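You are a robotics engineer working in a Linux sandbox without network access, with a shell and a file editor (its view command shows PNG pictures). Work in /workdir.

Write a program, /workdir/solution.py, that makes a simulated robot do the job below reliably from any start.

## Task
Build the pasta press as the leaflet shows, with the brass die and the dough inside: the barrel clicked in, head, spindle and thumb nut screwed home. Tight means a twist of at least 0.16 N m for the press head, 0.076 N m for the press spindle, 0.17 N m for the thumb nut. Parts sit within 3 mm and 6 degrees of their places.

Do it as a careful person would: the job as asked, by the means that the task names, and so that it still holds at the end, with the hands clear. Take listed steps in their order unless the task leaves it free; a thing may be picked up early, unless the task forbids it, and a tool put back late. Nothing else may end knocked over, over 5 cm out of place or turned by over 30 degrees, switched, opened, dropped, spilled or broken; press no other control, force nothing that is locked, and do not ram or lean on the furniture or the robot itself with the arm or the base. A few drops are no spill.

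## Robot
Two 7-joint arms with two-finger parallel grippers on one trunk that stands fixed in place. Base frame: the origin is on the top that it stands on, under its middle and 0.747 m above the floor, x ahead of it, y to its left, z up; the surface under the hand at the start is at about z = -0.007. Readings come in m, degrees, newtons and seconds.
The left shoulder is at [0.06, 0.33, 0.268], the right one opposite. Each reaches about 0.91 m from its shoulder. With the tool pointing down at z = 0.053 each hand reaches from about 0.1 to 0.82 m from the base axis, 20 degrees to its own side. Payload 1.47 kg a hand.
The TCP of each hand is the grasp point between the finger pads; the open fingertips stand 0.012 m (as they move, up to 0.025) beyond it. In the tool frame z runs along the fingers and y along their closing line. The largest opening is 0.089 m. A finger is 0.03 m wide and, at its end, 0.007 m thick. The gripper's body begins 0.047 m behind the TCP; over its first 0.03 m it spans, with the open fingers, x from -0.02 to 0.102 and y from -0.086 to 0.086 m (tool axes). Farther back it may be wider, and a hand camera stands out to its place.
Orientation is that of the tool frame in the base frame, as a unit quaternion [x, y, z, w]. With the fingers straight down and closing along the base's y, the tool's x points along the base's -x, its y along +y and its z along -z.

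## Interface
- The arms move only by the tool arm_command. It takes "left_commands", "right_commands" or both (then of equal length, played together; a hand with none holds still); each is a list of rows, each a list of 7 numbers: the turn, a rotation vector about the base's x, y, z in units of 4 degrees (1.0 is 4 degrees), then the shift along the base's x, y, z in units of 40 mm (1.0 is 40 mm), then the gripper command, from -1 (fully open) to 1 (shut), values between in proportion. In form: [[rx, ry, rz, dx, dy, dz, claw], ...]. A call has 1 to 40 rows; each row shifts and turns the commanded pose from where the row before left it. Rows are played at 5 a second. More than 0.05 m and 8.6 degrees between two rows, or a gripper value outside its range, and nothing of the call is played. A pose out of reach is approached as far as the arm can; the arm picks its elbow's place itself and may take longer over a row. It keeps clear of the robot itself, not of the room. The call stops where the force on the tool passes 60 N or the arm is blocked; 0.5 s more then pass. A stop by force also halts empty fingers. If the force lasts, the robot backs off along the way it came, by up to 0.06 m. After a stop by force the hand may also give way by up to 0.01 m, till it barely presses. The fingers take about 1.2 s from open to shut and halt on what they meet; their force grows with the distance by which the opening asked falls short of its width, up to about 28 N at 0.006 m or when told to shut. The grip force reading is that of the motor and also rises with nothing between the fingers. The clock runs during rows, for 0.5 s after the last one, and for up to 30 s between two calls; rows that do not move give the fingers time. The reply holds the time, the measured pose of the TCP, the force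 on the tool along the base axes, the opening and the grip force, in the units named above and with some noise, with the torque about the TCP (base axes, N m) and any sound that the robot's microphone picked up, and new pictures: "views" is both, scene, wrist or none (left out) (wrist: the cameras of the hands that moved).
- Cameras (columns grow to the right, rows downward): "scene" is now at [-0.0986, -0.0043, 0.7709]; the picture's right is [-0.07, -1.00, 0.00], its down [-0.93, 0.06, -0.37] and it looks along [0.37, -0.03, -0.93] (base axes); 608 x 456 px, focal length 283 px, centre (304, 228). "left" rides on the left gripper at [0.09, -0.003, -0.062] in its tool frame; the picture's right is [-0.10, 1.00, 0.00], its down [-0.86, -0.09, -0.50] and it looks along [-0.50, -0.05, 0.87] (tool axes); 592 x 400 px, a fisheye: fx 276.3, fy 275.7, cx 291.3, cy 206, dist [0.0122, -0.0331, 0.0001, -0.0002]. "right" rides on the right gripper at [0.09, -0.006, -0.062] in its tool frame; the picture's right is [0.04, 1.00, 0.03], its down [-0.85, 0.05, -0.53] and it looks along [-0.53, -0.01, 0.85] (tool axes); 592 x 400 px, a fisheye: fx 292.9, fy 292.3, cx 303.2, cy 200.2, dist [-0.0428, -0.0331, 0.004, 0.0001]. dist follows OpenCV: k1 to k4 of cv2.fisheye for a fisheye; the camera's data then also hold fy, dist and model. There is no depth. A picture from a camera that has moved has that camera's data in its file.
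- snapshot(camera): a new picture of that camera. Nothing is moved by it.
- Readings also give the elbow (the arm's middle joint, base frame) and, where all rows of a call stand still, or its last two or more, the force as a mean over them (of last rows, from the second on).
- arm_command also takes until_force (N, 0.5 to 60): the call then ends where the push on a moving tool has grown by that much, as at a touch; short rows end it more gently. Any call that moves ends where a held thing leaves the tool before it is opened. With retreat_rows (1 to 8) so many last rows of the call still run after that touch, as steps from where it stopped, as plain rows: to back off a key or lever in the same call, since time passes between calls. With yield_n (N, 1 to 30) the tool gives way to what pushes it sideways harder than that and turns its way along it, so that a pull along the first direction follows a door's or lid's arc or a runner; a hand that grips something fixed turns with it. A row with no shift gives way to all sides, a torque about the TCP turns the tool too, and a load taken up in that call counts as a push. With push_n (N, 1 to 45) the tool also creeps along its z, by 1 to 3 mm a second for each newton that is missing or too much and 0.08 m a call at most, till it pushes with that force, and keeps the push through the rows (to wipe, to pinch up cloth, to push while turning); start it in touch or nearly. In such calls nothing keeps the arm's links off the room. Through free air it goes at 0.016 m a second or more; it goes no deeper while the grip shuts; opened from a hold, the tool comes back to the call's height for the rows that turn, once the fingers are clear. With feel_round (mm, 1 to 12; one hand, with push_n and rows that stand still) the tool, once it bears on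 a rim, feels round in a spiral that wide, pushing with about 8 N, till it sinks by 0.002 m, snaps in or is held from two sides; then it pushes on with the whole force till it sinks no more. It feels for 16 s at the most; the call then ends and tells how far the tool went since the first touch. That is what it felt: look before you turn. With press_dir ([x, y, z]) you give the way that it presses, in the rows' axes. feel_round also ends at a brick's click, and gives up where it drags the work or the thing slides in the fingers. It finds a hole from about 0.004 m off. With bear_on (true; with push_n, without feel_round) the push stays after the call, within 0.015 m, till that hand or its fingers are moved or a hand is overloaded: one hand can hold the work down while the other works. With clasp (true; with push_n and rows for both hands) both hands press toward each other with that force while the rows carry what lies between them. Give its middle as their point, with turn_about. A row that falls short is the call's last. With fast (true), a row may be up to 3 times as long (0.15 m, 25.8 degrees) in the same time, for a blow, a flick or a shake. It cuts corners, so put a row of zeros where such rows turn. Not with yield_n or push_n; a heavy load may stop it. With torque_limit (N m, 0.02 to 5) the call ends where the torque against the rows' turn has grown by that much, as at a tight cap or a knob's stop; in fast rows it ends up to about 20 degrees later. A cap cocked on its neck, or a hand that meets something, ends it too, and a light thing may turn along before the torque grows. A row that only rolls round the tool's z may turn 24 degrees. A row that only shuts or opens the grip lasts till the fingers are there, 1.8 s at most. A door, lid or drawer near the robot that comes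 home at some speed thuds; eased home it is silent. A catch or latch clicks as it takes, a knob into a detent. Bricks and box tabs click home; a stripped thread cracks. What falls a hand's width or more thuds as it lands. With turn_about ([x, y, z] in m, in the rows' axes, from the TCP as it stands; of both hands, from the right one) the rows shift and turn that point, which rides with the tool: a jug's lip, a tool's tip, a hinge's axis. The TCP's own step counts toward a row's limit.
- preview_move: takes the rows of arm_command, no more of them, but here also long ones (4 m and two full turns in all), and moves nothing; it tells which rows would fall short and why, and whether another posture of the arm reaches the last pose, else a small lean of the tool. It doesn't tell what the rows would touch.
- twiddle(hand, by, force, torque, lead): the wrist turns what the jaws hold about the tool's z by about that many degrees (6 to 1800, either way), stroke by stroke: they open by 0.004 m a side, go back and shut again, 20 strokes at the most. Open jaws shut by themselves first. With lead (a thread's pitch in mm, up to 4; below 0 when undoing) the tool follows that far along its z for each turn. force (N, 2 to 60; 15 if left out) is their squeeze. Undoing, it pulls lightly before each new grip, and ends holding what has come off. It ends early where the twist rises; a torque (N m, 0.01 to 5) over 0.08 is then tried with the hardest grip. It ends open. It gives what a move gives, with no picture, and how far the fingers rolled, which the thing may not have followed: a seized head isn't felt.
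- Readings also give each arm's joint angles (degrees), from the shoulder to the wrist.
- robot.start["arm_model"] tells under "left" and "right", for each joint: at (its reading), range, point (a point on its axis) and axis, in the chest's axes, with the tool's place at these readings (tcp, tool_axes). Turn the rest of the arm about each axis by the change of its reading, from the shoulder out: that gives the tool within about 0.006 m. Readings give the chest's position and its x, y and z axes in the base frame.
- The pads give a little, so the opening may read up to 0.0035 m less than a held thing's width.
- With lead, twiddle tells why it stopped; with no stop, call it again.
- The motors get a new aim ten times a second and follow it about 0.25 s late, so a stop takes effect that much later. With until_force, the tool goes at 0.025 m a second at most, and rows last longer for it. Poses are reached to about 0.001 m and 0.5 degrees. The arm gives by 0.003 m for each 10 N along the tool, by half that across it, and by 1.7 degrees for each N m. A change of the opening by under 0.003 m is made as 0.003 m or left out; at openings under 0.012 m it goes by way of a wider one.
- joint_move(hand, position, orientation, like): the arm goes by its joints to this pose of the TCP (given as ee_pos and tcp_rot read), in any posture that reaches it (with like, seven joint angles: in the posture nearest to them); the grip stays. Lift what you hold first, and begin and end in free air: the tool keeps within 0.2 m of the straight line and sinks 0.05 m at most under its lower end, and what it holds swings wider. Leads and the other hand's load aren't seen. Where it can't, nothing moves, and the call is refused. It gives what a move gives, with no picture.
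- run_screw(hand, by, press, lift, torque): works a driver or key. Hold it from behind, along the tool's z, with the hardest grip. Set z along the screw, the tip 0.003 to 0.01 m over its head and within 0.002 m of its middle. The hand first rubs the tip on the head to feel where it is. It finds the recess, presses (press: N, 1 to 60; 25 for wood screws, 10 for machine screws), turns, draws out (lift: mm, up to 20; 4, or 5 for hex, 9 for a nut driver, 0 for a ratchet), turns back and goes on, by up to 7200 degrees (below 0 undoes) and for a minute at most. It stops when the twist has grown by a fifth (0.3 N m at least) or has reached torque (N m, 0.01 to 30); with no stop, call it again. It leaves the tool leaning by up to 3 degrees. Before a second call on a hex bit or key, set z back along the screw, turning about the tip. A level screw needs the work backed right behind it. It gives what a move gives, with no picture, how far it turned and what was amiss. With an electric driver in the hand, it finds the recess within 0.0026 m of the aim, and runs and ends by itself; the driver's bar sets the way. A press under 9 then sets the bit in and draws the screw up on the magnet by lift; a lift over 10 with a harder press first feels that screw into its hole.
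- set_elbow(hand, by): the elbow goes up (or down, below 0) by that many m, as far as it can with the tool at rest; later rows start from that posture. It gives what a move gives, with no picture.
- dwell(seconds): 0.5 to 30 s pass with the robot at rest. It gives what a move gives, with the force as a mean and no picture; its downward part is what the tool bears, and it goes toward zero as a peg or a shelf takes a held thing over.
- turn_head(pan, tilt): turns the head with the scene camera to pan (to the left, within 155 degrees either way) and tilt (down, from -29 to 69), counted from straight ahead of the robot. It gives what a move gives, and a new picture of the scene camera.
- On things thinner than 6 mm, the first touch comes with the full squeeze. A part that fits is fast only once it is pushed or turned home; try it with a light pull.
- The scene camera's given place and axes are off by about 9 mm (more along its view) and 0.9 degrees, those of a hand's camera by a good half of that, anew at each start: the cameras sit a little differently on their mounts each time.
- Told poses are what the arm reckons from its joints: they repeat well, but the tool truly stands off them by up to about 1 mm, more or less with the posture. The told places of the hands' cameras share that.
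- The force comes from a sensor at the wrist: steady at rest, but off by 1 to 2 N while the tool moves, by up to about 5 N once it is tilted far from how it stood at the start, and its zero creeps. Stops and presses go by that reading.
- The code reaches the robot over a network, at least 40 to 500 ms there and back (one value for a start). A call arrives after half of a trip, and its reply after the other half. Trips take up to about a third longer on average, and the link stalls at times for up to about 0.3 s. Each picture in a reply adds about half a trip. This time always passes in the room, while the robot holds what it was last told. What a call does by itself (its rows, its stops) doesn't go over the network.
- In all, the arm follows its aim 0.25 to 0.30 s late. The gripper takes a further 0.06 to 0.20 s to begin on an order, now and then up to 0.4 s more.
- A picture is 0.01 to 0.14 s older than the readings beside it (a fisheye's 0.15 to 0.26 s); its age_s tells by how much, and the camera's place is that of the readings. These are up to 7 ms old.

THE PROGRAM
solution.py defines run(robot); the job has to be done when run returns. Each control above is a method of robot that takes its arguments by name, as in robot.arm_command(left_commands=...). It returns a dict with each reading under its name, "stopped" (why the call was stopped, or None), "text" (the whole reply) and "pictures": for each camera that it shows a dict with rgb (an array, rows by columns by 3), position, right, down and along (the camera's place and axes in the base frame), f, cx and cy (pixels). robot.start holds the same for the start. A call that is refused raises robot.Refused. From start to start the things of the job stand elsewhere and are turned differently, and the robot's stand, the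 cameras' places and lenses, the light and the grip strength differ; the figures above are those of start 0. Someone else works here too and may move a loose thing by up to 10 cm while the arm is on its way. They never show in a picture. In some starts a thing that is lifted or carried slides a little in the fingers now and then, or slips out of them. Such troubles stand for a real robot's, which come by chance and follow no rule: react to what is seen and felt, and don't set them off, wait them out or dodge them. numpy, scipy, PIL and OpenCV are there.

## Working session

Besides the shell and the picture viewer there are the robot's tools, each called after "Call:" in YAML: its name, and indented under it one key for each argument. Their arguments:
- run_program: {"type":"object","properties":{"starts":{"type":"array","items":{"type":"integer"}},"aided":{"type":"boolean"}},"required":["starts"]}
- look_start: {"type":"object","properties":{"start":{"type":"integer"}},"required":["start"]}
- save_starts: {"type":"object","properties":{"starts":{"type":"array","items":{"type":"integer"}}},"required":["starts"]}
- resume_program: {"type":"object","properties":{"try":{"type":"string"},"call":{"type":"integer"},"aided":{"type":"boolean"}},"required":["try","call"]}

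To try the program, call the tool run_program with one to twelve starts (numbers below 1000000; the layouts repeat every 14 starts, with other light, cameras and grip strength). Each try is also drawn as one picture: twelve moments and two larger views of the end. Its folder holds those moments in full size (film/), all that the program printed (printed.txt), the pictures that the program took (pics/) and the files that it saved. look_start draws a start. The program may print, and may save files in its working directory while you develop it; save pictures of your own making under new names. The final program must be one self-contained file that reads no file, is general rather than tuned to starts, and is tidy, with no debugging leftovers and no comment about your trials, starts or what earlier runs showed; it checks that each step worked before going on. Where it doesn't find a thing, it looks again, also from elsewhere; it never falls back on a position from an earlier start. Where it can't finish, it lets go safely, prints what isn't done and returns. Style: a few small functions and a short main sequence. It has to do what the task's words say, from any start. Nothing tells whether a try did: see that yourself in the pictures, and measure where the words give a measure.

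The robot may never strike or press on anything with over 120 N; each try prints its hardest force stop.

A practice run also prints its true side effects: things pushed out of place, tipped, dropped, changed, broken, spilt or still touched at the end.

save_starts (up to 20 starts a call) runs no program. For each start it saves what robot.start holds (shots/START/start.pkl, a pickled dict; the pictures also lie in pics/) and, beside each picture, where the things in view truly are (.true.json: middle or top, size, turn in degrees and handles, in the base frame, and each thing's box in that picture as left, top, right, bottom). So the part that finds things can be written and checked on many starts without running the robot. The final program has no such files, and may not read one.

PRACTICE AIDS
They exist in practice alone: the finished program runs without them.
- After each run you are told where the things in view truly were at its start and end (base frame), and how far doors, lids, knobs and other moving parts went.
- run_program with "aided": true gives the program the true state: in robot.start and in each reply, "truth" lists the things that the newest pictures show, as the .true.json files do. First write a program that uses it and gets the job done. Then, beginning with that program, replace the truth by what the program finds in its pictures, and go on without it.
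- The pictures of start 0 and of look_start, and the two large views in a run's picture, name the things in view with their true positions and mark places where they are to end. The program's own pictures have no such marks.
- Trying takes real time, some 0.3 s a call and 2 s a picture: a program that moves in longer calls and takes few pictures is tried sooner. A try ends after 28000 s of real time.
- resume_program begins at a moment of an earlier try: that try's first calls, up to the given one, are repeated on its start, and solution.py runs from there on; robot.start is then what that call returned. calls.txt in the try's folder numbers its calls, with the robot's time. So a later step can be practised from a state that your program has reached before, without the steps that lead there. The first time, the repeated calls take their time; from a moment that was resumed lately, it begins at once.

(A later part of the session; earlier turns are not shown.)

```bash
cd /workdir && cat src/60_bench.py
```

```text
# ---------------------------------------------------------------- the bench

MAST = [Tube(58, -10, 40), Box(-80, 55, 28, 40, 108), Box(-110, 18, 20, 108, 800)]
ARM_FOOT = [Tube(63, -10, 10), Tube(48, 10, 330)]
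SHOULDER = Tube(145, 200, 340)              # the room that a shoulder sweeps
LEAFLET = [Box(0, 200, 900, 0, 300)]
OVERHANGS = [(112, 0, 86), (-57, 0, 104)]   # the corners of a leaning hand that come nearest to the bench
SURE = 0.37                                 # the likeness from which a thing counts as seen


def hand_points(opening):
    """Points on the skin of a hand."""
    half = opening / 2
    shape = [Box(-15, 15, half + 8, 0, 12), Box(-15, 15, half + 15, 12, 50), Box(-18, 18, half + 48, 55, 110),
             Box(-22, 22, 53, 72, 140), Tube(38, 102, 170), Tube(46, 170, 300),
             Box(-57, 78, 22, 104, 144), Box(78, 112, 20, 86, 124)]
    points = np.mgrid[-60:120:7, -98:99:7, 0:300:7].reshape(3, -1).T
    return points[abs(distance(shape, points) + 1) < 3.6]


def find_stand(robot):
    """The rough pose of the stand; the head looks round if the first pictures don't show it."""
    views = [View(picture) for picture in robot.start['pictures'].values()]
    for pan in (None, 0, 50, -50):
        if pan is not None:
            views.append(View(robot.turn_head(pan=pan, tilt=60)['pictures']['scene']))
        rough = search(STAND, views, frame((450, 0, -5)), 750)[0][1]
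        score, pose = max((search(STAND, [view], rough, 90)[0] for view in views), key=lambda entry: entry[0])
        if score > 0.13:
            return pose
    raise Trouble('the stand was not found')


def grips(kind, part, floor):
    """Poses of the hand that take a part as it stands or lies, each with how much it is disliked."""
    facing = bearing(part[:, 0 if abs(part[2, 2]) > 0.5 else 2])
    for (rank, (x, z)), turn, lean in product(enumerate(kind.holds), range(0, 360, 10), range(-56, 33, 8)):
        goal = stance(carry(part, (x, 0, z)), facing + turn, lean)
        held = inv(goal) @ part
        if abs(held[1, 2]) < 0.1 and (abs(held[1, 0]) < 0.1 and abs(held[1, 1]) > 0.5 or not x):
            slant = lean_of(held)
            goal = goal @ frame((np.clip(slant / 4, -11, 11), 0, np.clip(12 - abs(slant) / 4, -12, 0)))
            yield 2 * rank + abs(lean) / 4, raised(goal, max(0, floor + 2 + 15 * abs(goal[2, 0]) - goal[2, 3]))


def regrips(kind, held):
    """How often a part that is held so has to be taken anew till it is held from above, the crank near its hub."""
    turns = (abs(lean_of(held)) + 42) // 90
    return turns + (kind is CRANK and (turns > 0 or inv(held)[0, 3] > -30))


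class Bench:
    """The arms that reach the stand, and where the things are, in the stand's own frame."""

    def __init__(self, robot):
        stand = find_stand(robot)
        near, far = sorted((Arm(robot, side, stand) for side in ('left', 'right')), key=lambda arm: arm.span(stand))
        self.arms, self.arm = [near, far] if far.span(stand) < 550 else [near], far
        self.places, self.bases, self.built, self.barred, self.yellow = {}, {}, {}, [], 0
        views = [self.calibrate(arm) for arm in self.arms][-1]
        self.former = self.survey(0)
        self.spot(views[4:] + self.former)
        self.clearings = [(a + b) / 2 for a, b in combinations(self.places.values(), 2)] + [*self.places.values()]

    def use(self, arm):
        """Changes to an arm; the other one makes room."""
        if arm is not self.arm:
            self.arm.travel(self.arm.aloft(stance(self.arm.pivots[0] + (280, 0, 0))))
            self.arm = arm

    def obstacles(self, arm, goal, built):
        """The poses and shapes of what a hand has to keep clear of near a goal."""
        for kind, place in ({STAND: np.eye(4)} | self.places | built).items():
            yield arm.stand @ place, kind.shape
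        for kind, place in self.bases.items():
            yield arm.stand @ place, kind.base
        for each in self.arms:
            yield frame((*each.pivots[0][:2], 0)), ARM_FOOT if each is arm else [*ARM_FOOT, SHOULDER]
        yield stance(heading=arm.reply['head pan, tilt'][0]), MAST
        yield arm.stand @ stance((max(arm.behind(goal[:3, 3]) + 50, 120) / arm.scale, 0, 0), lean=30), LEAFLET

    def gap(self, arm, goal, skin, built):
        """How near the points on a hand and its load come to other things, with the hand at a pose."""
        obstacles = self.obstacles(arm, goal, built)
        return min(distance(shape, carry(inv(pose) @ goal, skin)).min() for pose, shape in obstacles)

    def open_above(self, arm, goal, skin, built):
        return all(self.gap(arm, raised(goal, lift), skin, built) > 2 for lift in range(0, CRUISE, 20))

    def strain(self, arm, goal, skin, built):
        """How awkward it is for a hand to be at a pose; infinite if it would touch something."""
        gap = self.gap(arm, goal, skin, built)
        if gap < 2 or carry(inv(arm.stand) @ goal, OVERHANGS)[:, 2].min() < 4:
            return np.inf
        return 60 / gap + (wrapped(bearing(goal[:, 0]) - arm.outward(goal)) / 110) ** 2 + arm.span(goal) / 50

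    def effort(self, arm, goal):
        """How far the elbow has to swivel on the way down to a pose; infinite if the wrist has no room there."""
        with suppress(Trouble):
            postures = [arm.solve(pose) for pose in np.linspace(goal, cruising(goal), 3)]
            wrist = arm.forward(postures[0])[1][:1]
            if self.gap(arm, goal, carry(inv(goal), wrist), self.built) > 65:
                return max(abs(joints[2]) for joints in postures)
        return np.inf

    def easiest(self, options, skin, built):
        """The arms and poses of those options (dislike, arm, pose) that are clear and in reach, the easiest first."""
        queue = sorted((dislike + self.strain(arm, goal, skin, built), False, i)
                       for i, (dislike, arm, goal) in enumerate(options))
        while queue and queue[0][0] < np.inf:
            cost, reckoned, i = heappop(queue)
            _, arm, goal = options[i]
            if reckoned:
                yield arm, goal
            elif self.open_above(arm, goal, skin, built):
                heappush(queue, (cost + self.effort(arm, goal) / 10, True, i))

    def hop(self, stop):
        """Swings the hand with its part to above a near pose, after rising as far as the things on the way ask."""
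        def room(pose):
            return min(self.gap(arm, pose, skin, self.built), *carry(inv(arm.stand) @ pose, skin)[:, 2])

        arm, lift = self.arm, 0
        skin = np.vstack([hand_points(arm.width), points_of(arm.load.shape, arm.held)])
        stop = raised(stop, arm.above(stop))
        way, safe = arm.way(stop, 4)
        while lift < CRUISE and any(room(raised(pose, lift)) < 15 for pose in way):
            lift += 15
        if not safe or stop[2, 3] + lift > CRUISE + 30:
            raise Trouble('there is no low way')
        if lift:
            arm.move(raised(arm.pose, lift), 20)
        arm.swing(arm.solve(raised(stop, lift)))

    def convey(self, goal):
        """Brings the hand above a pose. A part is carried low, where it would not fall far."""
        arm = self.arm
        if arm.load:
            between = inv(cruising(arm.pose)) @ cruising(goal)
            with suppress(Trouble):
                for stop in arm.way(goal, 1 + int(norm([*between[:3, 3], *turn_of(between)]) / 50))[0]:
                    self.hop(stop)
                return
        arm.travel(goal)

    def approach(self, options, failed=()):
        """Takes the first of these arms and poses that works, and brings that hand above it."""
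        failed = list(failed)
        for arm, goal in options:
            if not any(arm is other and alike(goal, pose, 20, 15) for other, pose in failed):
                with suppress(Trouble):
                    self.use(arm)
                    self.convey(goal)
                    if arm.can_move(goal):
                        return arm, goal
                failed.append((arm, goal))
            if len(failed) > 40:
                break
        raise Trouble('no hand gets there')

    def hover(self, x, z, turns=(0, -40, 40, -80, 80)):
        """Brings the hand upright above a point of the stand, with its camera turned so far from outward."""
        spot = self.arm.stand @ frame((x, 0, z))
        return self.approach((self.arm, stance(spot[:3, 3], self.arm.outward(spot) + turn)) for turn in turns)

    def probe(self, x, z, reach, force=3):
        """Feels down to below a point with the shut fingers. Gives how far above the point they stop."""
        arm, goal = self.hover(x, z)
        arm.grip(0)
        arm.move(raised(goal, 40))
        arm.feel(raised(goal, 8), 5, 3)
        return arm.feel(raised(goal, -reach), 1, force) - reach

    def peer(self):
        """Looks into the barrel. Gives by how much the yellow in there has changed since the last look."""
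        arm, _ = self.hover(0, RIM)
        view, before = arm.look(), self.yellow
        mouth = carry(inv(view.pose) @ arm.stand, lattice(11, 2) + (0, 0, RIM))
        _, green, blue = np.median(sample(view.rgb, view.project(mouth))[0], axis=0) + 10
        self.yellow = (green - blue) / (green + blue)
        return abs(self.yellow - before)

    def tour(self, arm, stops):
        """Pictures from those of these stops that the arm reaches: x, y, z, heading and lean."""
        views = []
        for x, y, z, heading, lean in stops:
            spot = arm.stand @ frame((x, y, 0))
            goal = stance((*spot[:2, 3], z), arm.outward(spot) + heading, lean)
            with suppress(Trouble):
                self.approach([(arm, goal)] if self.effort(arm, goal) < np.inf else [])
                arm.move(goal)
                views.append(arm.look())
        return views

    def calibrate(self, arm):
        """Measures the stand, its size, and how the arm's camera sits. Gives the pictures."""
        def adjust(guesses, shape, cover=(), reach=12, rise=10):
            slack = (10, 10, rise, 0, 0, 5, 0.05, 5, 5, 5, 0.5, 0.5, 0.5)
            fits = [fit(shape, guess, views, slack, reach, cover) for guess in guesses]
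            arm.stand, mount, quality = max(fits, key=lambda entry: entry[2])
            arm.mount = arm.mount @ mount
            for view in views:
                view.pose = view.pose @ mount
            return quality

        views = self.tour(arm, [(0, 0, CRUISE, heading, 0) for heading in (-135, -45, 45, 135)])
        adjust([search(STAND, views, arm.stand @ sized(scale), 90)[0][1] for scale in (0.94, 1, 1.07)], STAND.shape)
        attitudes = ((150, 0), (90, -25), (0, 15), (-45, -15), (-90, -25), (-150, 0))
        views += self.tour(arm, [(0, 0, 185, *attitude) for attitude in attitudes])
        adjust([arm.stand], STAND.shape)
        if adjust([arm.stand], [RING, *BOLTS], CASTING, 5) < 0.6:
            raise Trouble('the stand could not be measured')
        arm.stand = raised(arm.stand, self.probe(COLUMN.x, RING.top, 8))
        arm.rise()
        adjust([arm.stand], [RING, *BOLTS], CASTING, 5, rise=0)
        return views

    def spot(self, views):
        """Notes where the loose parts stand. Gives the scores of those that the views show."""
        stand, seen = self.arm.stand, dict.fromkeys(self.places.keys() & {SPARE}, 1)
        sightings = [(score, kind, inv(stand) @ pose) for kind in PARTS + [SPARE] if kind not in self.built
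                     for score, pose in search(kind, views, stand, 390) if score > SURE]
        for score, kind, place in sorted(sightings, key=lambda entry: (entry[1] is SPARE, -entry[0])):
            if kind not in seen and all(norm((place - self.places[other])[:2, 3]) > 28 for other in seen):
                seen[kind], self.places[kind] = score, place
                if kind.base:
                    self.bases[kind] = place
        return seen

    def in_base(self, kind, pose):
        return kind in self.bases and norm((inv(self.arm.stand) @ pose - self.bases[kind])[:3, 3]) < 15

    def survey(self, y):
        """Pictures of the bench all round, from above the stand or from beside it."""
        self.arms[-1].grip(WIDEST)
        return self.tour(self.arms[-1], [(0, y, CRUISE, heading, 0) for heading in range(-150, 151, 60)])

    def suspects(self, kind):
        """Places where a part may be: where it seems to stand and where the bench has changed, from more and more views."""
        views, stand = [], self.arms[-1].stand
        for y in (0, 190, -190):
            views += self.survey(y)
            found = [(self.spot(views).get(kind, 0), stand @ self.places.pop(kind, np.eye(4)))]
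            for centre in changes(views, self.former, stand) if y == 0 else ():
                score, pose = best_first(search(kind, views, centre, 30, tilt)[0] for tilt in kind.tilts)[0]
                found.append((score - max(0, *likeness(kind, kind.shape, pose, HERE, self.former)), pose))
            taken = [(0, 0), *(place[:2, 3] for place in self.places.values())]
            for score, pose in best_first(found)[:4]:
                middle = carry(inv(stand) @ pose, (0, 0, top_of(kind) / 2))[:2]
                if score > 0.2 and middle[0] < 270 and norm(middle - taken, axis=1).min() > 22:
                    taken.append(middle)
                    yield inv(stand) @ pose

    def inspect(self, kind, place):
        """Looks closely at a place from three sides. If the part is there, notes how it stands or lies."""
        arm, views = self.arm, []
        x, y, _ = carry(place, (0, 0, top_of(kind) / 2))
        near = np.array([min(x, 150), y])   # short of the leaflet
        arm.grip(WIDEST)
        for heading in (0, 120, 240):
            options = [(back / 10 + abs(turn) / 10 + lean / 4, arm,
                        stance(carry(arm.stand, (*near * (1 - back / 500), 55 + top_of(kind) + back)), heading + turn, lean))
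                       for back, turn, lean in product((0, 40, 90, 150), (-40, 0, 40), (0, 20))]
            with suppress(Trouble):
                arm.lower(self.approach(self.easiest(options, hand_points(WIDEST), self.built))[1])
                views.append(arm.look())
        score, pose = identify(kind, views, arm.stand @ frame((x, y, 0))) if views else (0, None)
        if score > 0.35:
            self.places[kind] = inv(arm.stand) @ pose
        return kind in self.places

    def find(self, kind):
        """Tells whether a part is on the bench; looks for it if its place is not known."""
        return kind in self.places or any(self.inspect(kind, place) for place in self.suspects(kind))

    def seats(self, arm, kind):
        """The poses that a part may have when it has entered the press."""
        seat = arm.stand @ frame((0, 0, kind.heights[1]))
        if kind is CRANK:
            knobs = [seat @ stance(heading=bearing(self.built[SPINDLE][:, 0]) + turn) @ frame((THROW, 0, 0))
                     for turn in range(0, 360, 90)]
            return [knob for knob in knobs if arm.span(knob) > SHOULDER.radius + 10]
        return [seat @ stance(heading=turn) for turn in ((-90, 90) if kind is BARREL else range(0, 360, 30))]

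    def entries(self, arm, kind, held):
        """The poses of the hand that put a held part in its seat, the easiest first."""
        options = [(0, arm, seat @ inv(held)) for seat in self.seats(arm, kind)]
        return self.easiest(options, hand_points(kind.width * arm.scale + PLAY), {})

    def grasps(self, kind, place, spare=0):
        """The arms and the poses from which they go in to take a part, with so many regrips to spare."""
        options, skin = [], hand_points(kind.width * self.arm.scale + PLAY)
        for arm in self.arms:
            part = arm.stand @ place
            for dislike, goal in grips(kind, part, arm.stand[2, 3]):
                held = inv(goal) @ part
                room = distance(kind.shape, carry(inv(held), skin[skin[:, 2] > 68])).min()
                if room > 0 and regrips(kind, held) <= spare:
                    options.append((dislike + 100 * regrips(kind, held), arm, goal))
        for arm, goal in self.easiest(options, skin, self.built):
            poised, held = backed(goal, POISE), inv(goal) @ arm.stand @ place
            if self.open_above(arm, poised, skin, self.built) and (spare or any(self.entries(arm, kind, held))):
                yield arm, poised

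    def berths(self, arm, kind):
        """The poses of the hand that set a held part down, upright if it can, where it can be taken better."""
        load, options = points_of(kind.shape, arm.held), []
        for clearing, heading, tilt in product(self.clearings, range(0, 360, 45), (0, 90, -90, 180)):
            lean = wrapped(tilt - lean_of(arm.held))
            goal = stance(heading=heading, lean=lean - np.clip(lean - 33, 0, 9))   # the part rights itself by a little
            points = carry(goal, load)
            goal[:3, 3] = (arm.stand @ clearing)[:3, 3] - (*points[:, :2].mean(0), points[:, 2].min())
            if goal[2, 2] > 0.5:
                options.append((abs(tilt), arm, goal))
        skin = np.vstack([hand_points(arm.width + PLAY), load])
        for _, goal in self.easiest(options, skin, self.built):
            if any(self.grasps(kind, inv(arm.stand) @ goal @ arm.held, max(regrips(kind, arm.held) - 1, 0))):
                yield arm, goal
```

```bash
cd /workdir && cat src/70_steps.py
```

```text
# ---------------------------------------------------------------- handling a part

def sight(bench, kind, pose, views):
    """The pose of a part on the bench, after one more close look at where it is thought to be."""
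    views.append(bench.arm.look())
    shape = [*kind.shape, *kind.base] if bench.in_base(kind, pose) else kind.shape
    turns = bool(kind.period) or abs(pose[2, 2]) < 0.5
    pose, _, _ = fit(shape, pose, views, (8, 8, 0.5, 0, 0, 5 * turns), 8 / len(views))
    if contour(shape, pose, HERE, views[-1])[0] < (0.17, 0.3, 0.15)[len(views) - 1]:
        raise Trouble('it is not where it was')
    return pose


def reach_for(bench, kind):
    """Puts the open fingers round a part, looking at it again and again on the way. Gives its pose in the hand."""
    place = bench.places.pop(kind)
    for arm in bench.arms:
        arm.grip(kind.width * arm.scale + PLAY)
    if len(kind.shape) == 1 and place[2, 2] < 0.5 and not any(bench.grasps(kind, place)):
        place = place @ frame((0, 0, top_of(kind)), (180, 0, 0))   # a plain cylinder may go in either way up
    options = chain(bench.grasps(kind, place), bench.grasps(kind, place, 3))
    arm, poised = bench.approach(options, bench.barred)
    part, views = arm.stand @ place, []
    beside = inv(part) @ poised
    bench.barred.append((arm, poised))
    arm.move(raised(poised, 140 - poised[2, 3]))
    part = sight(bench, kind, part, views)
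    arm.lower(part @ beside)
    part = sight(bench, kind, part, views)
    arm.move(part @ beside)
    arm.creep(backed(part @ beside, -POISE))
    bench.barred.pop()
    return inv(arm.pose) @ sight(bench, kind, part, views)


def fetch(bench, kind):
    """Picks a part up. The fingers centre it and square it as they shut."""
    held, arm = reach_for(bench, kind), bench.arm
    arm.take(kind)
    held = frame(turn=np.degrees(held[1, 2]) * np.cross((0, 1, 0), held[:3, 2]) / arm.scale ** 2) @ held
    if kind is CRANK and not regrips(kind, held):
        held = stance(heading=-wrapped(bearing(held[:, 1]) - 90, 180)) @ held
    arm.load, arm.held = kind, frame((0, -held[1, 3], 0)) @ held
    arm.move(raised(arm.pose, 35) if kind.base else raised(backed(arm.pose, 30), 5), 8)


def regard(arm, kind):
    """Looks whether the part has slid or swung between the fingers, and notes how it is held now."""
    view = arm.look()
    if arm.empty():
        arm.load = None
        raise Slipped('it slipped out of the fingers')
    hand = arm.pose @ np.diag([1, arm.width / (kind.width * arm.scale) if kind is DOUGH else 1, 1, 1])
    shifts, found = lattice(10.5, 1)[:, [0, 2, 1]], []
    for pitch in range(-30, 31, 3):
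        held = stance((0, 0, 10), lean=pitch) @ raised(arm.held, -10)
        scores = contour(kind.shape, hand @ held, shifts @ hand[:3, :3].T, view)
        scores -= 0.004 * abs(pitch) + 0.012 * norm(shifts, axis=1)
        found.append((scores.max(), frame(shifts[scores.argmax()]) @ held))
    score, held = max(found, key=lambda entry: entry[0])
    if score > contour(kind.shape, hand @ arm.held, shifts @ hand[:3, :3].T / 10, view).max() + 0.07:
        arm.held = inv(hand) @ fit(kind.shape, hand @ held, [view], (1, 1, 1, 3, 3, 3 * bool(kind.period)), 1.5)[0]


def holds_fast(arm):
    """Tries a part with a light pull."""
    arm.feel(raised(arm.pose, 1.5), 1, 12)
    return arm.feel(raised(arm.pose, 8), 1, 5) < -3


def caught(arm, gap):
    """Whether the held part, at rest so far above its seat, has entered. The spindle is turned into its thread."""
    if arm.load is SPINDLE and gap < 12:
        for _ in range(3):
            arm.feel(about(arm.stand, -16) @ arm.pose, 1, 10)
    return gap < 3 and arm.load is not SPINDLE or gap < 12 and holds_fast(arm)


def enter(bench, kind):
    """Lowers the held part into the press, feeling for the opening if it meets a rim, and lets go."""
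    arm = bench.arm
    clear = arm.scale * (kind.heights[0] - kind.heights[1]) + 20
    for twist in (0, 4, -4, 8, -8):
        regard(arm, kind)
        if regrips(kind, arm.held):
            raise Trouble('it has to be set down and taken anew')
        _, goal = bench.approach(bench.entries(arm, kind, arm.held))
        seat = about(arm.stand, twist) @ goal @ arm.held
        arm.move(raised(goal, clear))
        regard(arm, kind)
        goal = seat @ inv(arm.held)
        arm.move(raised(goal, clear - 8), 5)
        if caught(arm, arm.feel(goal, 2, 3)):
            return arm.let_go()
        arm.rest(push_n=5, feel_round=4, press_dir=DOWN)
        if caught(arm, arm.feel(raised(arm.pose, -arm.above(goal)), 2, 3)):
            return arm.let_go()
        arm.feel(raised(arm.pose, clear), 5, 15)
        if arm.reply['stopped']:
            return arm.let_go()
    raise Trouble('it did not go in')


def free_hand(bench):
    """Sets down what the hand still holds where it can be taken anew, and opens the hand."""
    arm, kind = bench.arm, bench.arm.load
    if kind:
        _, goal = bench.approach(bench.berths(arm, kind), bench.barred)
        bench.barred.append((arm, goal))
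        arm.lower(raised(goal, 10))
        arm.feel(raised(goal, -8), 1, 3)
        arm.let_go()
        bench.inspect(kind, inv(arm.stand) @ goal @ arm.held)
    else:
        arm.let_go()


def withdraw(arm):
    """Lowers anything that is still held till it rests, and takes the hand clear of the work."""
    with suppress(Trouble, Slipped):
        if arm.load:
            arm.feel(raised(arm.pose, -arm.above(arm.stand)), 5, 3)
            arm.let_go()
        arm.move(raised(arm.aloft(arm.pose), 70))


# ---------------------------------------------------------------- fastening a part

def click(bench, kind):
    """Presses the barrel down by its lugs till it clicks; if no click is heard, tries whether it holds."""
    lugs, heading = carry(bench.arm.stand, (0, 0, 132)), bearing(bench.arm.stand[:, 0])
    arm, goal = bench.approach((bench.arm, stance(lugs, heading, lean)) for lean in (0, 16, -16))
    arm.grip(kind.width * arm.scale + PLAY)
    for again in (False, True, True):
        arm.lower(goal)
        arm.take(kind)
        fast = again and holds_fast(arm) or any(arm.press(force) for force in (15, 25, 35, 45, 57))
        arm.let_go()
        if fast:
            return bench.peer()
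    raise Trouble('it did not click in')


def drop_in(bench, kind, depth=0):
    """Pushes a part so far under the barrel's rim, if it has not fallen by itself, and looks that it is in there."""
    gap = bench.probe(0, RIM - depth, 0)
    goal = raised(bench.arm.pose, -gap)
    if gap > 2 and not any(bench.arm.feel(goal, 1, 40) < 2 for _ in range(4)):
        raise Trouble('it sticks in the mouth of the barrel')
    if bench.peer() < 0.05:
        raise Trouble('it is not seen in the barrel')


def screw(bench, kind, torque, lead):
    """Turns a part till it is tight and feels that it is home; if it binds too high, undoes it and tries again."""
    arm, proud, tight = bench.arm, kind.heights[1] - kind.heights[2], False
    turns = (-60, -40, -20, 0) if arm.span(arm.stand) < 250 else (0, 30, -30)
    lead = min(4, lead * arm.scale)
    for _ in range(3):
        _, goal = bench.hover(0, kind.heights[2] + proud + kind.holds[0][1], turns)
        arm.grip(kind.width * arm.scale + PLAY)
        arm.lower(goal)
        arm.take(kind)
        arm.grip(arm.width + PLAY)
        if tight:
            arm.call('twiddle', hand=arm.side, by=-400, lead=-lead)
        for _ in range(12):
            arm.call('twiddle', hand=arm.side, by=1800, torque=torque, lead=lead)
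            if 'stopped:' in arm.reply['text']:
                break
        tight = 'rose to the torque' in arm.reply['text']
        arm.let_go()
        proud = bench.probe(0, kind.heights[2] + top_of(kind), 4) / arm.scale
        if tight and abs(proud) < 2.5:
            return
    raise Trouble('it did not screw home')


def behold(bench, kind, places, height):
    """Looks at the top of the press from a height, and notes which of these places a part has there."""
    arm = bench.arm
    arm.grip(WIDEST)
    views = bench.tour(arm, [(0, 0, height, heading, 0) for heading in (-60, 0, 60)])
    score, pose = ranked(kind, kind.shape, [arm.stand @ place for place in places], lattice(2, 0.5), views)[0]
    if score < 0.2:
        raise Trouble('it is not seen in its place')
    bench.built[kind] = inv(arm.stand) @ fit(kind.shape, pose, views, (1, 1, 1, 0, 0, 10), 1)[0]


def screw_spindle(bench, kind):
    screw(bench, kind, torque=0.14, lead=6)
    behold(bench, kind, [stance((0, 0, kind.heights[2]), turn) for turn in range(0, 90, 2)], 245)


def lay_on(bench, kind):
    """Makes sure that the crank is on the square; it sags till the nut is tight."""
    hubs = [stance((0, 0, kind.heights[2]), bearing(bench.built[SPINDLE][:, 0]) + quarter + play, sag)
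            for quarter, play, sag in product(range(0, 360, 90), range(-10, 11, 2), range(0, 11, 2))]
    behold(bench, kind, [hub @ frame((THROW, 0, 0)) for hub in hubs], CRUISE)


# ---------------------------------------------------------------- the job

STEPS = [(BARREL, click), (DIE, drop_in), (DOUGH, drop_in), (PISTON, partial(drop_in, depth=10)),
         (HEAD, partial(screw, torque=0.3, lead=2)), (SPINDLE, screw_spindle),
         (CRANK, lay_on), (NUT, partial(screw, torque=0.3, lead=1.1))]


def install(bench, kind, fasten):
    """Fits one part, and begins again if it is moved, slips or does not go in.

    A part that is nowhere on the bench may be in the press already; fastening it will show.
    """
    tries = 9
    while tries > 0:
        try:
            if bench.find(kind):
                fetch(bench, kind)
                enter(bench, kind)
            else:
                tries -= 3
            fasten(bench, kind)
            bench.built.setdefault(kind, stance((0, 0, kind.heights[2]), 90))
            return
        except (Trouble, Slipped) as trouble:
            print(f'{kind.name}: {trouble}')
            tries -= 1
        for _ in range(3):
            with suppress(Trouble, Slipped):
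                free_hand(bench)
                break
        if bench.arm.load:
            break
    raise Trouble(f'the {kind.name} could not be fitted')


def run(robot):
    bench, to_do = None, list(STEPS)
    try:
        bench = Bench(robot)
        while to_do:
            install(bench, *to_do[0])
            to_do.pop(0)
        print('The pasta press is built.')
    except Trouble as trouble:
        print(f'Stopped, as {trouble}. Not fitted:', ', '.join(kind.name for kind, _ in to_do))
    if bench:
        withdraw(bench.arm)
```

```bash
cd /workdir && cat src/50_arm.py
```

```text
# ---------------------------------------------------------------- the arms

TIPS = frame((0, 0, 24.5), (180, 0, 0))   # the hand's frame: at the fingertips, z up, x to the camera
CRUISE = 320                              # the height at which the fingertips clear everything
DOWN = [0, 0, -1]
WIDEST = 88.9
PLAY = 14                                 # by how much the fingers open wider than a part
POISE = 60                                # how far back from a part the hand pauses for a look
BACKDROP = 335                            # how far behind the ring an elbow is still off the wall


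class Arm:
    """One arm with its gripper and its camera."""

    def __init__(self, robot, side, stand):
        self.robot, self.side, self.reply = robot, side, robot.start
        self.model = robot.start['arm_model'][side]
        self.chest = 1000 * np.array(robot.start['chest position'])
        self.pivots = self.chest + 1000 * np.array(self.model['point'])
        self.stand = stand
        self.mount = np.eye(4)
        self.opening = WIDEST
        self.load = self.held = None    # the part in the hand, and its pose there

    def reading(self, name):
        return np.array(self.reply[f'{self.side}_{name}'])

    @property
    def pose(self):
        turn = Rotation.from_quat(self.reading('tcp_rot')).as_rotvec(degrees=True)
        return frame(1000 * self.reading('ee_pos'), turn) @ TIPS

    @property
    def width(self):
        return 1000 * self.reading('gripper_width')

    @property
    def scale(self):
        return norm(self.stand[:, 0])

    def above(self, pose):
        return self.pose[2, 3] - pose[2, 3]

    def span(self, pose):
        return norm(pose[:2, 3] - self.pivots[0][:2])

    def outward(self, pose):
        return bearing(pose[:3, 3] - self.pivots[0])

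    def behind(self, points):
        """How far points lie from the ring toward the wall."""
        return (points - self.stand[:3, 3]) @ self.stand[:3, 0] / self.scale

    def aloft(self, pose):
        """The nearest pose where the hand can turn freely."""
        return frame(min(0, 200 - self.behind(pose[:3, 3])) * self.stand[:3, 0]) @ cruising(pose)

    def forward(self, joints):
        """The hand's pose at these joint angles, and the places of the wrist and of the elbow's two ends."""
        hand = np.eye(4)
        hand[:3] = np.c_[np.transpose(self.model['tool_axes']), self.chest + 1000 * np.array(self.model['tcp'])]
        axes = np.array(self.model['axis'])
        elbow = self.pivots[3] + np.outer((-15, 85) if self.side == 'left' else (15, -85), axes[3])
        limb = np.vstack([self.pivots[4], elbow])
        for i in reversed(range(7)):
            swing = frame(turn=axes[i] * (joints[i] - self.model['at'][i]))
            swing[:3, 3] = self.pivots[i] - carry(swing, self.pivots[i])
            hand, limb = swing @ hand, carry(swing, limb) if i < 4 else limb
        return hand @ TIPS, limb

    def solve(self, goal):
        """Joint angles that give a pose with the elbow up and off the wall."""
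        def misses(joints):
            hand, limb = self.forward(joints)
            return np.r_[hand[:3, 3] - goal[:3, 3], 3 * turn_of(inv(goal) @ hand),
                         0.1 * np.maximum(self.behind(limb) - BACKDROP, 0), 0.02 * joints[2]]

        sign, out = (-1 if self.side == 'left' else 1), self.outward(goal)
        joints = np.array([sign * out, -10, 0, 120, 0, 70, sign * wrapped(out - bearing(goal[:, 0]))])
        for damping in np.geomspace(0.001, 0.5, 18):
            slopes = slopes_of(misses, joints)
            step = -np.linalg.solve(slopes.T @ slopes + damping * np.eye(7), slopes.T @ misses(joints))
            joints += step * 20 / max(20, abs(step).max())
        limits = (np.array(self.model['range']) + (2, -2)).T
        if norm(misses(joints)[:-1]) > 1 or any(outside(joints, limits)) or self.behind(goal[:3, 3]) > 270:
            raise Trouble('it is out of reach')
        return joints

    def way(self, goal, count):
        """So many poses that the hand passes on a swing to a goal, and whether the elbow keeps off the wall."""
        postures = np.linspace(self.reading('joint angles'), self.solve(goal), count + 1)
        hands, limbs = zip(*map(self.forward, postures[1:]))
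        return hands, self.behind(np.vstack(limbs)).max() < BACKDROP + 20

    def call(self, control, **how):
        try:
            self.reply = getattr(self.robot, control)(**how)
        except self.robot.Refused as refusal:
            raise Trouble(refusal) from None
        if self.load and 'left the tool' in self.reply['text']:
            self.load = None
            raise Slipped('it slipped out of the fingers')

    def rows(self, goal, pace):
        start, end = self.pose @ inv(TIPS), goal @ inv(TIPS)
        turn, shift = turn_of(end @ inv(start)), end[:3, 3] - start[:3, 3]
        count = min(int(max(norm(shift) / pace, norm(turn) / 8)) + 1, 38)
        return [np.r_[turn / 4, shift / 40] / count] * count + [np.zeros(6)] * 2

    def commands(self, rows):
        claw = np.clip(1 - 2 * self.opening / WIDEST, -1, 1)
        return {f'{self.side}_commands': [np.r_[row, claw].tolist() for row in rows]}

    def move(self, goal, pace=30):
        """Goes straight to a pose through free air, by so many millimetres a row."""
        for allowed in (1, 6):
            self.call('arm_command', **self.commands(self.rows(goal, pace)))
            if norm(self.pose[:3, 3] - goal[:3, 3]) < allowed:
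                return
            if self.reply['stopped']:
                break
        raise Trouble(f'the {self.side} arm fell short')

    def feel(self, goal, pace, force):
        """Goes toward a pose till it meets a force. Gives how far above the pose it ends."""
        self.call('arm_command', **self.commands(self.rows(goal, pace)), until_force=force)
        return self.above(goal)

    def creep(self, goal):
        """Goes down to a pose so that a touch would stop it."""
        if self.feel(goal, 5, 4) > 3:
            raise Trouble('the hand met something on its way down')

    def lower(self, goal):
        """Steps to right above a pose, and creeps down to it."""
        self.move(raised(goal, min(self.above(goal), max(50, 130 - goal[2, 3]))))
        self.creep(goal)

    def can_move(self, goal):
        return self.robot.preview_move(**self.commands(self.rows(goal, 12)))['text'].startswith('every row')

    def rest(self, **how):
        self.call('arm_command', **self.commands([np.zeros(6)] * 3), **how)

    def press(self, force):
        """Bears down with a force. Tells whether something snapped in."""
        self.rest(push_n=min(force, 45), press_dir=DOWN)
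        if force > 45 and 'snap' not in self.reply['text']:
            self.feel(raised(self.pose, -8), 0.5, force - 45)
        return 'snap' in self.reply['text']

    def grip(self, opening):
        self.opening = opening
        self.rest()

    def empty(self):
        """Whether nothing is between the fingers; a soft grip may take a few readings to show."""
        for _ in range(6):
            if self.reading('finger_force') > 0.5:
                return self.width < 8
            self.rest()
        return True

    def take(self, kind):
        """Shuts the fingers on a part; on the dough they shut softly, and get time to settle."""
        width = kind.width * self.scale
        for opening in [width - 3.7] * 4 if kind is DOUGH else [0]:
            self.grip(opening)
        if self.empty() or abs(self.width - width) > 7:
            raise Trouble('the fingers did not take it')

    def let_go(self):
        self.load = None
        self.grip(self.width + PLAY)
        self.move(backed(self.pose, 45), 15)

    def look(self):
        self.rest(views='wrist')
        return View(self.reply['pictures'][self.side], self.mount)

    def rise(self):
        if not alike(self.pose, self.aloft(self.pose), 10, 1):
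            self.move(self.aloft(self.pose))

    def swing(self, joints):
        goal, _ = self.forward(joints)
        tool = goal @ inv(TIPS)
        self.call('joint_move', hand=self.side, position=(tool[:3, 3] / 1000).tolist(), like=joints.tolist(),
                  orientation=Rotation.from_matrix(tool[:3, :3]).as_quat().tolist())
        if not alike(self.pose, goal, 10, 4):
            raise Trouble(f'the {self.side} arm fell short')

    def travel(self, goal):
        """Rises and swings to above a pose: stretched out past the wall, and not rolling the wrist beside the mast."""
        self.rise()
        goal = cruising(goal)
        start, end = self.reading('joint angles'), self.solve(goal)
        here, there = norm(self.pose[:2, 3]), norm(goal[:2, 3])
        if not self.way(goal, 8)[1]:
            self.swing(np.array([(start[0] + end[0]) / 2, 25, (start[2] + end[2]) / 2, 58, 0, 97, end[6]]))
        elif min(here, there) < 175:
            self.swing(np.r_[start[:6], end[6]] if here > there else np.r_[end[:6], start[6]])
        self.swing(end)


def cruising(pose):
    return raised(pose, CRUISE - pose[2, 3])
```

```bash
cd /workdir && cat tmp/mc.py tmp/mcs.py dev/env.py dev/p4.py dev/topple.py dev/hook.py dev/tail.py dev/sm.sh dev/lg.sh dev/rep.py
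```

```text
exec(open('/workdir/tmp/t13.py').read().split('def one')[0])
from functools import lru_cache
_hp=hand_points; hand_points=lambda o: _hpc(round(o))
_hpc=lru_cache(None)(lambda o:_hp(o))
_pts=lru_cache(None)(lambda k:edges_of(k.shape)[:,:3])
_dist=distance
def fastgap(self,arm,goal,skin,built):
    P=np.float32(carry(goal,skin)); best=99
    for pose,shape in self.obstacles(arm,goal,built):
        I=np.float32(inv(pose))
        if len(P)>200 and _dist(shape,carry(I,P[::23])).min()>min(best,40)+45: continue
        best=min(best,_dist(shape,carry(I,P)).min())
    return best
Bench.gap=fastgap
TILT={BARREL:[90]*6+[0],DIE:[0]*6+[90],DOUGH:[0,90,90],PISTON:[0]*4+[90],HEAD:[0,0,180,180,90],SPINDLE:[84],CRANK:[0,90],NUT:[0,0,180,180,90]}
def land(b,k,home,rng):
    arm=b.arms[0]; st=arm.stand; far=st@frame((150,0,0))
    def g(p): return b.gap(arm,far,carry(inv(far)@st@p,_pts(k)),b.built)
    tilt=rng.choice(TILT[k]); R_=rests(k,tilt)
    while True:
        d=norm(home[:2,3]); xy=home[:2,3]*rng.uniform(min(60,d),d)/d+rng.normal(0,40,2)
        p=stance((*xy,0),rng.uniform(0,360))@R_[0]
        if tilt in(84,90): p=p@stance(heading=rng.choice([90,-90])+(rng.uniform(-40,40) if k is BARREL else 0))
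        if g(p)>0: break
    if tilt==90 and k in(BARREL,DOUGH,DIE,PISTON):
        u=np.cross(p[:3,2],(0,0,rng.choice([-1,1])))
        for _ in range(int(rng.uniform(0,70 if k is not BARREL else 25))):
            if g(frame(2*u)@p)<0 or p[0,3]<-170: break
            p=frame(2*u)@p
    return tilt,p
def setup(li,ki,seed):
    b=mk(SURV[1+li]); b.barred=[]; st=b.arm.stand; rng=np.random.default_rng([li,ki,seed])
    for k in PARTS[:ki]:
        b.places.pop(k); s=b.seats(b.arms[0],k); b.built[k]=raised(inv(st)@s[rng.integers(len(s))],k.heights[2]-k.heights[1])
    k=PARTS[ki]; return b,k,*land(b,k,b.places.pop(k),rng)
def one(a):
    b,k,tilt,p=setup(*a); t=time.time(); p0=p; story=[]; st=b.arm.stand
    for it in range(6):
        if len(k.shape)==1 and p[2,2]<.5 and not any(b.grasps(k,p)): p=p@frame((0,0,top_of(k)),(180,0,0))
        o=next(chain(b.grasps(k,p),b.grasps(k,p,3)),None)
        if o is None:
            s=next(b.shoves(k,p),None) if hasattr(b,'shoves') else None
            if s is None: story.append('NOGRASP'); break
            p=inv(st)@frame(SHOVE*s[1][:3,0])@st@p; story.append('s'); continue
        arm,g=o; arm.held=inv(backed(g,-POISE))@arm.stand@p; story.append('g%d'%round(-np.degrees(np.arcsin(g[2,0]))))
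        arm.reply=dict(arm.reply); arm.reply[arm.side+'_gripper_width']=k.width*arm.scale/1000
        if not regrips(k,arm.held) and any(b.entries(arm,k,arm.held)): story.append('ok'); break
        o=next(b.berths(arm,k),None)
        if o is None: story.append('NOBERTH'); break
        p=inv(arm.stand)@o[1]@arm.held; story.append('b%d'%round(np.degrees(np.arccos(np.clip(p[2,2],-1,1)))))
    r=(a,int(SURV[1+a[0]].split('start')[1])%14,k.name,int(tilt),carry(p0,(0,0,top_of(k)/2))[:2].round().astype(int).tolist(),' '.join(story),round(time.time()-t))
    print(*r,sep='|',flush=True); return r
if __name__=='__main__':
    jobs=eval(sys.argv[1]); pmap(one,jobs)
import sys,collections
C=collections.defaultdict(collections.Counter)
for l in open(sys.argv[1]):
    p=l.strip().split('|')
    if len(p)<7: print(l[:150].rstrip()); continue
    C[p[2],p[3]][p[5].split()[-1]]+=1
for k in sorted(C): print(*k,dict(C[k]),end='; ')
print('\nTOTAL',sum(C.values(),collections.Counter()))
import pickle,time,sys,glob,os,copy
for f in sorted(glob.glob('/workdir/src/[0-9]*.py')): exec(compile(open(f).read(),f,'exec'))
np.set_printoptions(precision=2,suppress=True,linewidth=200)
sys.path.insert(0,'/workdir/dev'); from geo import tile
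def draw(view,shape,pose,cover=(),k=3,pad=12,size=None,text=''):
    pts,px,n=view.trace(inv(view.pose)@pose,shape,cover)
    x0,y0=int(max(px.real.min()-pad,0)),int(max(px.imag.min()-pad,0))
    im=view.lens['rgb'][y0:int(px.imag.max()+pad),x0:int(px.real.max()+pad),::-1]
    if im.size==0: return np.zeros((10,10,3),np.uint8)
    if size: k=size/max(im.shape[:2])
    im=cv2.resize(im,None,fx=k,fy=k,interpolation=cv2.INTER_CUBIC)
    for p in px: cv2.circle(im,(int((p.real-x0+.5)*k),int((p.imag-y0+.5)*k)),int(len(im)>200),(0,255,0),-1)
    im=im[::-1,::-1].copy() if 'dist' in view.lens else im
    cv2.putText(im,text,(2,12),0,.45,(0,255,255),1)
    return im
def dims(make,p0,obs,cover=(),w=3,its=6):
    """make(p)->shape; obs: list of (view,pose). Gauss-Newton on the dimensions."""
    p=np.array(p0,float)
    for it in range(its):
        J=[];R=[];W=[]
        for v,pose in obs:
            local=inv(v.pose)@pose; eye=inv(local)[:3,3]
            al=lambda q: np.vstack([e for s in make(q) for e in s.edges(eye)])[:,:3]
            A=al(p); pts,px,n=v.trace(local,make(p),cover)
            idx=norm(A[None]-pts[:,None],axis=2).argmin(1)
            f,t=nearest_edges(v,px,n,w)
            cols=[]
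            for e in np.eye(len(p)):
                B=al(p+1e-4*e)
                cols.append(((v.project(carry(local,B[idx]))-px)/n).real*1e4 if len(B)==len(A) else 0*t)
            J.append(np.transpose(cols));R.append(((px-f)/n).real);W.append(t)
        J=np.vstack(J);R=np.concatenate(R);W=np.concatenate(W)/(1+(R/(1.5 if it<3 else .7))**2)
        H=J.T*W@J; p-=np.linalg.solve(H+.3*np.eye(len(p)),J.T@(W*R))
    return p
import json
STARTS=sorted((int(d) for d in os.listdir('/workdir/shots')),key=lambda s:(s%14,s))
def shot(s):
    st=pickle.load(open(f'/workdir/shots/{s}/start.pkl','rb')); T={}
    for f in glob.glob(f'/workdir/shots/{s}/pics/*.true.json'):
        for t in json.load(open(f))['things']: T[t['name']]=t
    return st,T
cv2.setNumThreads(1)
from multiprocessing import Pool
def pmap(f,xs):
    with Pool(2) as P: return P.map(f,xs,1)
def load(d):
    L=pickle.load(open(d+'/log.pkl','rb')); T={}
    for r in L:
        for t in r.get('truth',[]): T.setdefault(t['name'],t)
    return L,T
SURV=sorted(glob.glob('/workdir/runs/02[67]_*'))
TN={'barrel':'press barrel','dough':'pasta dough','piston':'press piston','head':'press head','spindle':'press spindle','crank':'press crank'}
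def true_pose(kind,T,stand):
    t=T.get(TN.get(kind.name,kind.name))
    if t is None: return None
    S=norm(stand[:,0]); P=stance((t['centre'][0]*1e3,t['centre'][1]*1e3,stand[2,3]),t['yaw'])@sized(S)
    return P@frame((37,0,0)) if kind is CRANK else P
def survey_views(d,hands=('left','right'),pick=lambda vp:True):
    L,T=load(d); C=pickle.load(open('/workdir/tmp/cals.pkl','rb'))[d]
    V=[]
    for h in hands:
        for r in L:
            if h in C and 'vp' in r and h in r['pictures'] and pick(r['vp']):
                v=View(r['pictures'][h],C[h][1]); v.vp=r['vp']; v.h=h; V.append(v)
    return V,T,C
KIND={k.name:k for k in PARTS+[SPARE]}
def looks(run,tagpart=''):
    for d in sorted(glob.glob(f'/workdir/runs/{run}*')):
        for r in pickle.load(open(d+'/log.pkl','rb')):
            if 'mount' in r and tagpart in r['tag']:
                r['s']=d.split('start')[1]; yield r
def vw(r): return View(list(r['pictures'].values())[0],r['mount'])
def tr(r,kind): return {t['name']:t for t in r['truth']}.get(TN.get(kind.name,kind.name))
def tp(r,kind): return true_pose(kind,{t['name']:t for t in r['truth']},r['stand'])

def run(robot):
    f = open('out.txt', 'w')
    T0 = {t['name']: t for t in robot.start['truth']}
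    arms = {s: Arm(robot, s, stance((699, -26, -8))) for s in ('left', 'right')}
    for name, kind, d, lean, force in (('pasta dough', DOUGH, (-40, 0), 0, 3), ('press piston', PISTON, (40, 0), 16, 6), ('thumb nut', NUT, (30, -30), 16, 6), ('press head', HEAD, (20, -35), 16, 8)):
        c = 1e3 * np.array(T0[name]['centre']); arm = arms['left' if c[1] > 0 else 'right']
        for frac, sign in ((0.4, 1), (0, -1)):
            goal = stance((*c[:2], 1e3 * T0[name]['foot_top_z'][1])); goal = stance(goal[:3, 3], arm.outward(goal) + 60 * (kind is HEAD), lean)
            arm.grip(WIDEST); arm.travel(goal); arm.move(raised(goal, 120)); arm.look()
            c = 1e3 * np.array({t['name']: t for t in arm.reply['truth']}[name]['centre']); goal[:2, 3] = c[:2]
            goal = goal @ frame((-10 * bool(lean), 0, 0))
            arm.grip(kind.width * frac); arm.move(raised(goal, 60)); z = arm.feel(raised(goal, -5), 2, 2)
            arm.call('arm_command', **arm.commands([np.zeros(6)] * 3 + arm.rows(frame((sign * d[0], sign * d[1], 0)) @ arm.pose, 3)), push_n=force, press_dir=DOWN)
            F = arm.reading('ft_force'); z2 = arm.above(goal)
            arm.move(raised(arm.pose, 120)); arm.grip(WIDEST); arm.look()
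            t = {t['name']: t for t in arm.reply['truth']}[name]; c2 = 1e3 * np.array(t['centre'])
            print(name, frac, 'asked', sign * np.array(d), 'moved', (c2 - c).round(), 'tilt', t['tilt'], 'z %.1f %.1f' % (z, z2), F, file=f); f.flush(); c = c2
        arm.rise()

_install = install
def install(bench, kind, fasten):
    global grips
    pick = int(abs(bench.arm.robot.start['left_ee_pos'][0]) * 1e4) % 2
    if kind in ([BARREL, PISTON, NUT, HEAD], [DOUGH, SPINDLE, CRANK, DIE])[pick]:
        CUR.append(kind); old = grips
        try:
            grips = lambda k, p, f: [(0, g) for d, g in old(k, p, f) if 0.6 < g[2, 2] < 0.86]
            fetch(bench, kind); grips = old
            arm = bench.arm; load = points_of(kind.shape, arm.held); options = []
            for clearing, heading, tilt in product(bench.clearings, range(0, 360, 45), (86, -86)):
                goal = stance(heading=heading, lean=tilt - lean_of(arm.held))
                points = carry(goal, load)
                goal[:3, 3] = (arm.stand @ clearing)[:3, 3] - (*points[:, :2].mean(0), points[:, 2].min())
                if goal[2, 2] > 0.5: options.append((np.random.uniform(0, 8), arm, goal))
            _, goal = bench.approach(bench.easiest(options, np.vstack([hand_points(arm.width + PLAY), load]), bench.built))
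            arm.lower(raised(goal, 10)); arm.feel(raised(goal, -8), 1, 3); arm.let_go()
            dbg('PRINT toppled', kind.name, fmt(goal @ arm.held), NCALL[0])
        except (Trouble, Slipped) as e:
            dbg('PRINT topple failed', kind.name, e); grips = old
            with suppress(Trouble, Slipped): free_hand(bench)
        grips = old
    _install(bench, kind, fasten)
import pickle, builtins, traceback, time as _time
np.set_printoptions(precision=1, suppress=True, linewidth=200)
LOG = []; TRUTH = {}; NCALL = [0]
def dbg(*a):
    with open('dbg.txt', 'a') as f: builtins.print(*a, file=f)
def fmt(p):
    z = p[:3, 2] / norm(p[:3, 2])
    return '(%.1f %.1f %.1f h%.1f t%.1f)' % (*p[:3, 3], bearing(p[:, 0]), np.degrees(np.arccos(np.clip(z[2], -1, 1))) * (1 if p[2, 0] <= 0 else -1))
class Spy:
    def __init__(s, robot):
        s.r = robot; s.start = robot.start; s.Refused = robot.Refused; s.keep(dict(robot.start), 'start')
    def keep(s, r, tag):
        for t in r.get('truth', []): TRUTH[t['name']] = t
        if r.get('pictures'):
            r = dict(r); r['tag'] = tag; r['n'] = NCALL[0]; LOG.append(r)
    def __getattr__(s, name):
        def f(**kw):
            st = [x.name for x in traceback.extract_stack()[:-1]]
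            tag = '/'.join([x for x in st[st.index('run') if 'run' in st else 0:] if x not in ('run', 'call', 'main', 'real_run', '<listcomp>', '<module>', 'g', 'f')][-3:])
            try: r = getattr(s.r, name)(**kw)
            except s.Refused as e:
                NCALL[0] += 1; dbg(NCALL[0], tag, 'REFUSED', e); raise
            NCALL[0] += 1
            h = kw.get('hand') or ('left' if 'left_commands' in kw else 'right' if 'right_commands' in kw else None)
            if name == 'preview_move':
                if not r['text'].startswith('every row'): dbg(NCALL[0], tag, 'PREVIEW', r['text'][:400].replace('\n', ' | '))
            elif h:
                extra = [l[:150] for l in r['text'].split('\n') if not l.startswith(('hardest', 'left_', 'right_', 'chest', 'head pan', 'time', h + ' joints allow', 'pictures'))]
                P = frame(1000 * np.array(r[h + '_ee_pos']), Rotation.from_quat(r[h + '_tcp_rot']).as_rotvec(degrees=True)) @ TIPS
                dbg(NCALL[0], tag, h[0], 't%.0f' % r['time'], fmt(P), 'F', *r.get(h + '_mean force', r[h + '_ft_force']), 'w%.1f' % (1000 * r[h + '_gripper_width']), r[h + '_finger_force'],
                    'q', *['%d' % v for v in r[h + '_joint angles']], *(['like'] + ['%d' % v for v in kw['like']] if 'like' in kw and abs(np.array(kw['like']) - r[h + '_joint angles']).max() > 8 else []),
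                    'L%d' % len(LOG) if r.get('pictures') else '', *extra)
            s.keep(r, tag)
            return r
        return f
def wrap_run(fn):
    def run(robot):
        t = _time.time()
        try: fn(Spy(robot))
        except Exception as e: dbg('CRASH', repr(e), *['%s:%d' % (x.name, x.lineno) for x in traceback.extract_tb(e.__traceback__) if x.name != 'g'])
        finally:
            dbg('real', round(_time.time() - t), 'cpu', round(_time.process_time()))
            pickle.dump(LOG, open('log.pkl', 'wb'))
    return run
TN={'barrel':'press barrel','dough':'pasta dough','piston':'press piston','head':'press head','spindle':'press spindle','crank':'press crank'}
def tru(kind):
    t = {x['name']: x for x in LOG[-1].get('truth', [])}.get(TN.get(kind.name, kind.name))
    return t and 'TRUE %d %d z%d..%d yaw %d tilt %d' % (*np.round(np.array(t['centre'][:2]) * 1e3), *np.round(np.array(t['foot_top_z']) * 1e3), t['yaw'], t['tilt'])
def _wrap(name, after=None, before=None, owner=None):
    fn = getattr(owner, name) if owner else globals()[name]
    def g(*a, **k):
        if before: before(*a, **k)
        try: r = fn(*a, **k)
        except Trouble as e:
            if not getattr(e, 'told', 0): dbg('   TROUBLE in', name, e, 'call', NCALL[0], CUR and tru(CUR[-1])); e.told = 1
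            raise
        if after: after(r, *a, **k)
        return r
    setattr(owner, name, g) if owner else globals().__setitem__(name, g)
CUR = []; OLD = [None]
def print(*a):
    builtins.print(*a); dbg('PRINT', *a, 'call', NCALL[0])
def _reg(r, arm, kind):
    LOG[-1].update(kind=kind.name, held=OLD[0]); d = arm.held @ inv(OLD[0])
    dbg('   held', kind.name, fmt(arm.pose @ arm.held), tru(kind), *(['SLID', (arm.held - OLD[0])[:3, 3], turn_of(d), 'call', NCALL[0]] if arm.held is not OLD[0] else []))
_wrap('install', before=lambda b, k, *a: (CUR.append(k), dbg('STEP', k.name, 'call', NCALL[0])), after=lambda r, b, k, *a: dbg('DONE', k.name, fmt(b.arm.stand @ b.built[k]), tru(k)))
_wrap('look', owner=Arm, after=lambda r, arm: LOG[-1].update(hand=arm.pose, mount=arm.mount, stand=arm.stand, cur=CUR[-1].name if CUR else None))
_wrap('sight', before=lambda arm, k, p, v: OLD.__setitem__(0, p), after=lambda r, arm, k, p, v: (LOG[-1].update(guess=p, seen=r), dbg('   sight', k.name, fmt(r), tru(k), 'like %.2f' % contour(k.shape, r, np.zeros((1, 3)), v[-1])[0])))
_wrap('regard', before=lambda arm, k: OLD.__setitem__(0, arm.held), after=_reg)
_wrap('calibrate', owner=Bench, after=lambda r, b, arm: dbg('CAL', arm.side, fmt(arm.stand), 'S %.3f' % arm.scale))
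_wrap('spot', owner=Bench, after=lambda r, b, v: dbg('SPOT', *['%s %d %d %.2f;' % (k.name, *(b.arm.stand @ b.places[k])[:2, 3], p) for k, p in r.items()]))
_wrap('probe', owner=Bench, after=lambda r, b, *a: dbg('PROBE', CUR and CUR[-1].name, '%.1f' % r))
_wrap('peer', owner=Bench, after=lambda r, b: dbg('PEER', CUR[-1].name, '%.2f' % b.yellow))
_wrap('holds_fast', after=lambda r, arm: dbg('PULL', CUR[-1].name, r))
_wrap('ranked', after=lambda r, k, *a: 'behold' in [x.name for x in traceback.extract_stack()] and dbg('BEHOLD', k.name, '%.2f' % r[0][0]))
_wrap('identify', after=lambda r, k, *a: dbg('IDENT', k.name, '%.2f' % r[0], fmt(r[1]), tru(k)))
for _n in ('fetch', 'enter', 'free_hand'): _wrap(_n)
run = wrap_run(run)
# usage: sm.sh RUN  -> one block a start
for d in /workdir/runs/$1_*; do echo "== ${d##*_start} L$((${d##*_start}%14)) $(grep -c ^DONE $d/dbg.txt) done, $(tail -1 $d/dbg.txt) | probe $(grep ^PROBE $d/dbg.txt | grep -v '\[\]' | awk '{printf "%s ",$NF}')| peer $(grep ^PEER $d/dbg.txt | awk '{printf "%s ",$NF}')| $(grep ^BEHOLD $d/dbg.txt | awk '{printf "%s ",$NF}')| rubs $(grep -c 'enter/rest' $d/dbg.txt)"; grep -E "PRINT|CRASH|SLID|thud|crack|pop|leant|${2:-zzzz}" $d/dbg.txt | sed 's/ q [-0-9 ]*/ /' | cut -c1-${W:-170}; done
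# usage: lg.sh RUN START FROM TO
awk -v a=$3 -v b=$4 '$1 ~ /^[0-9]+$/ {n=$1} n>=a && n<=b' /workdir/runs/$1_start$2/dbg.txt | sed -E "${Q:-s/ q [-0-9 ]*/ /}; s/stopped in row ([0-9]+) \([a-z]+ hand\): /STOP\1 /; s/the force on the tool changed by as much as was asked.*/force/; s/; the commanded pose.*//; s/the (left|right) tool went since the first touch:/went/; s/^([0-9]+) [a-z_]+\/([a-z_]+\/)/\1 \2/" | grep -vE "${X:-look/rest}" | cut -c1-${W:-200}
def rep(f, *pairs):
    f='/workdir/'+f; s=open(f).read()
    for a,b in zip(pairs[::2],pairs[1::2]):
        assert s.count(a)==1,(f,s.count(a),a)
        s=s.replace(a,b)
    open(f,'w').write(s)
def repdef(f, name, new):
    import re
    f='/workdir/'+f; s=open(f).read()
    m=re.search(r'^( *)def '+name+r'\(.*\n(?:(?:\1 .*)?\n)*',s,re.M); assert m,name
    body=m.group(0); tail=body[len(body.rstrip('\n')):]
    open(f,'w').write(s[:m.start()]+new.strip('\n')+tail+s[m.end():])
```

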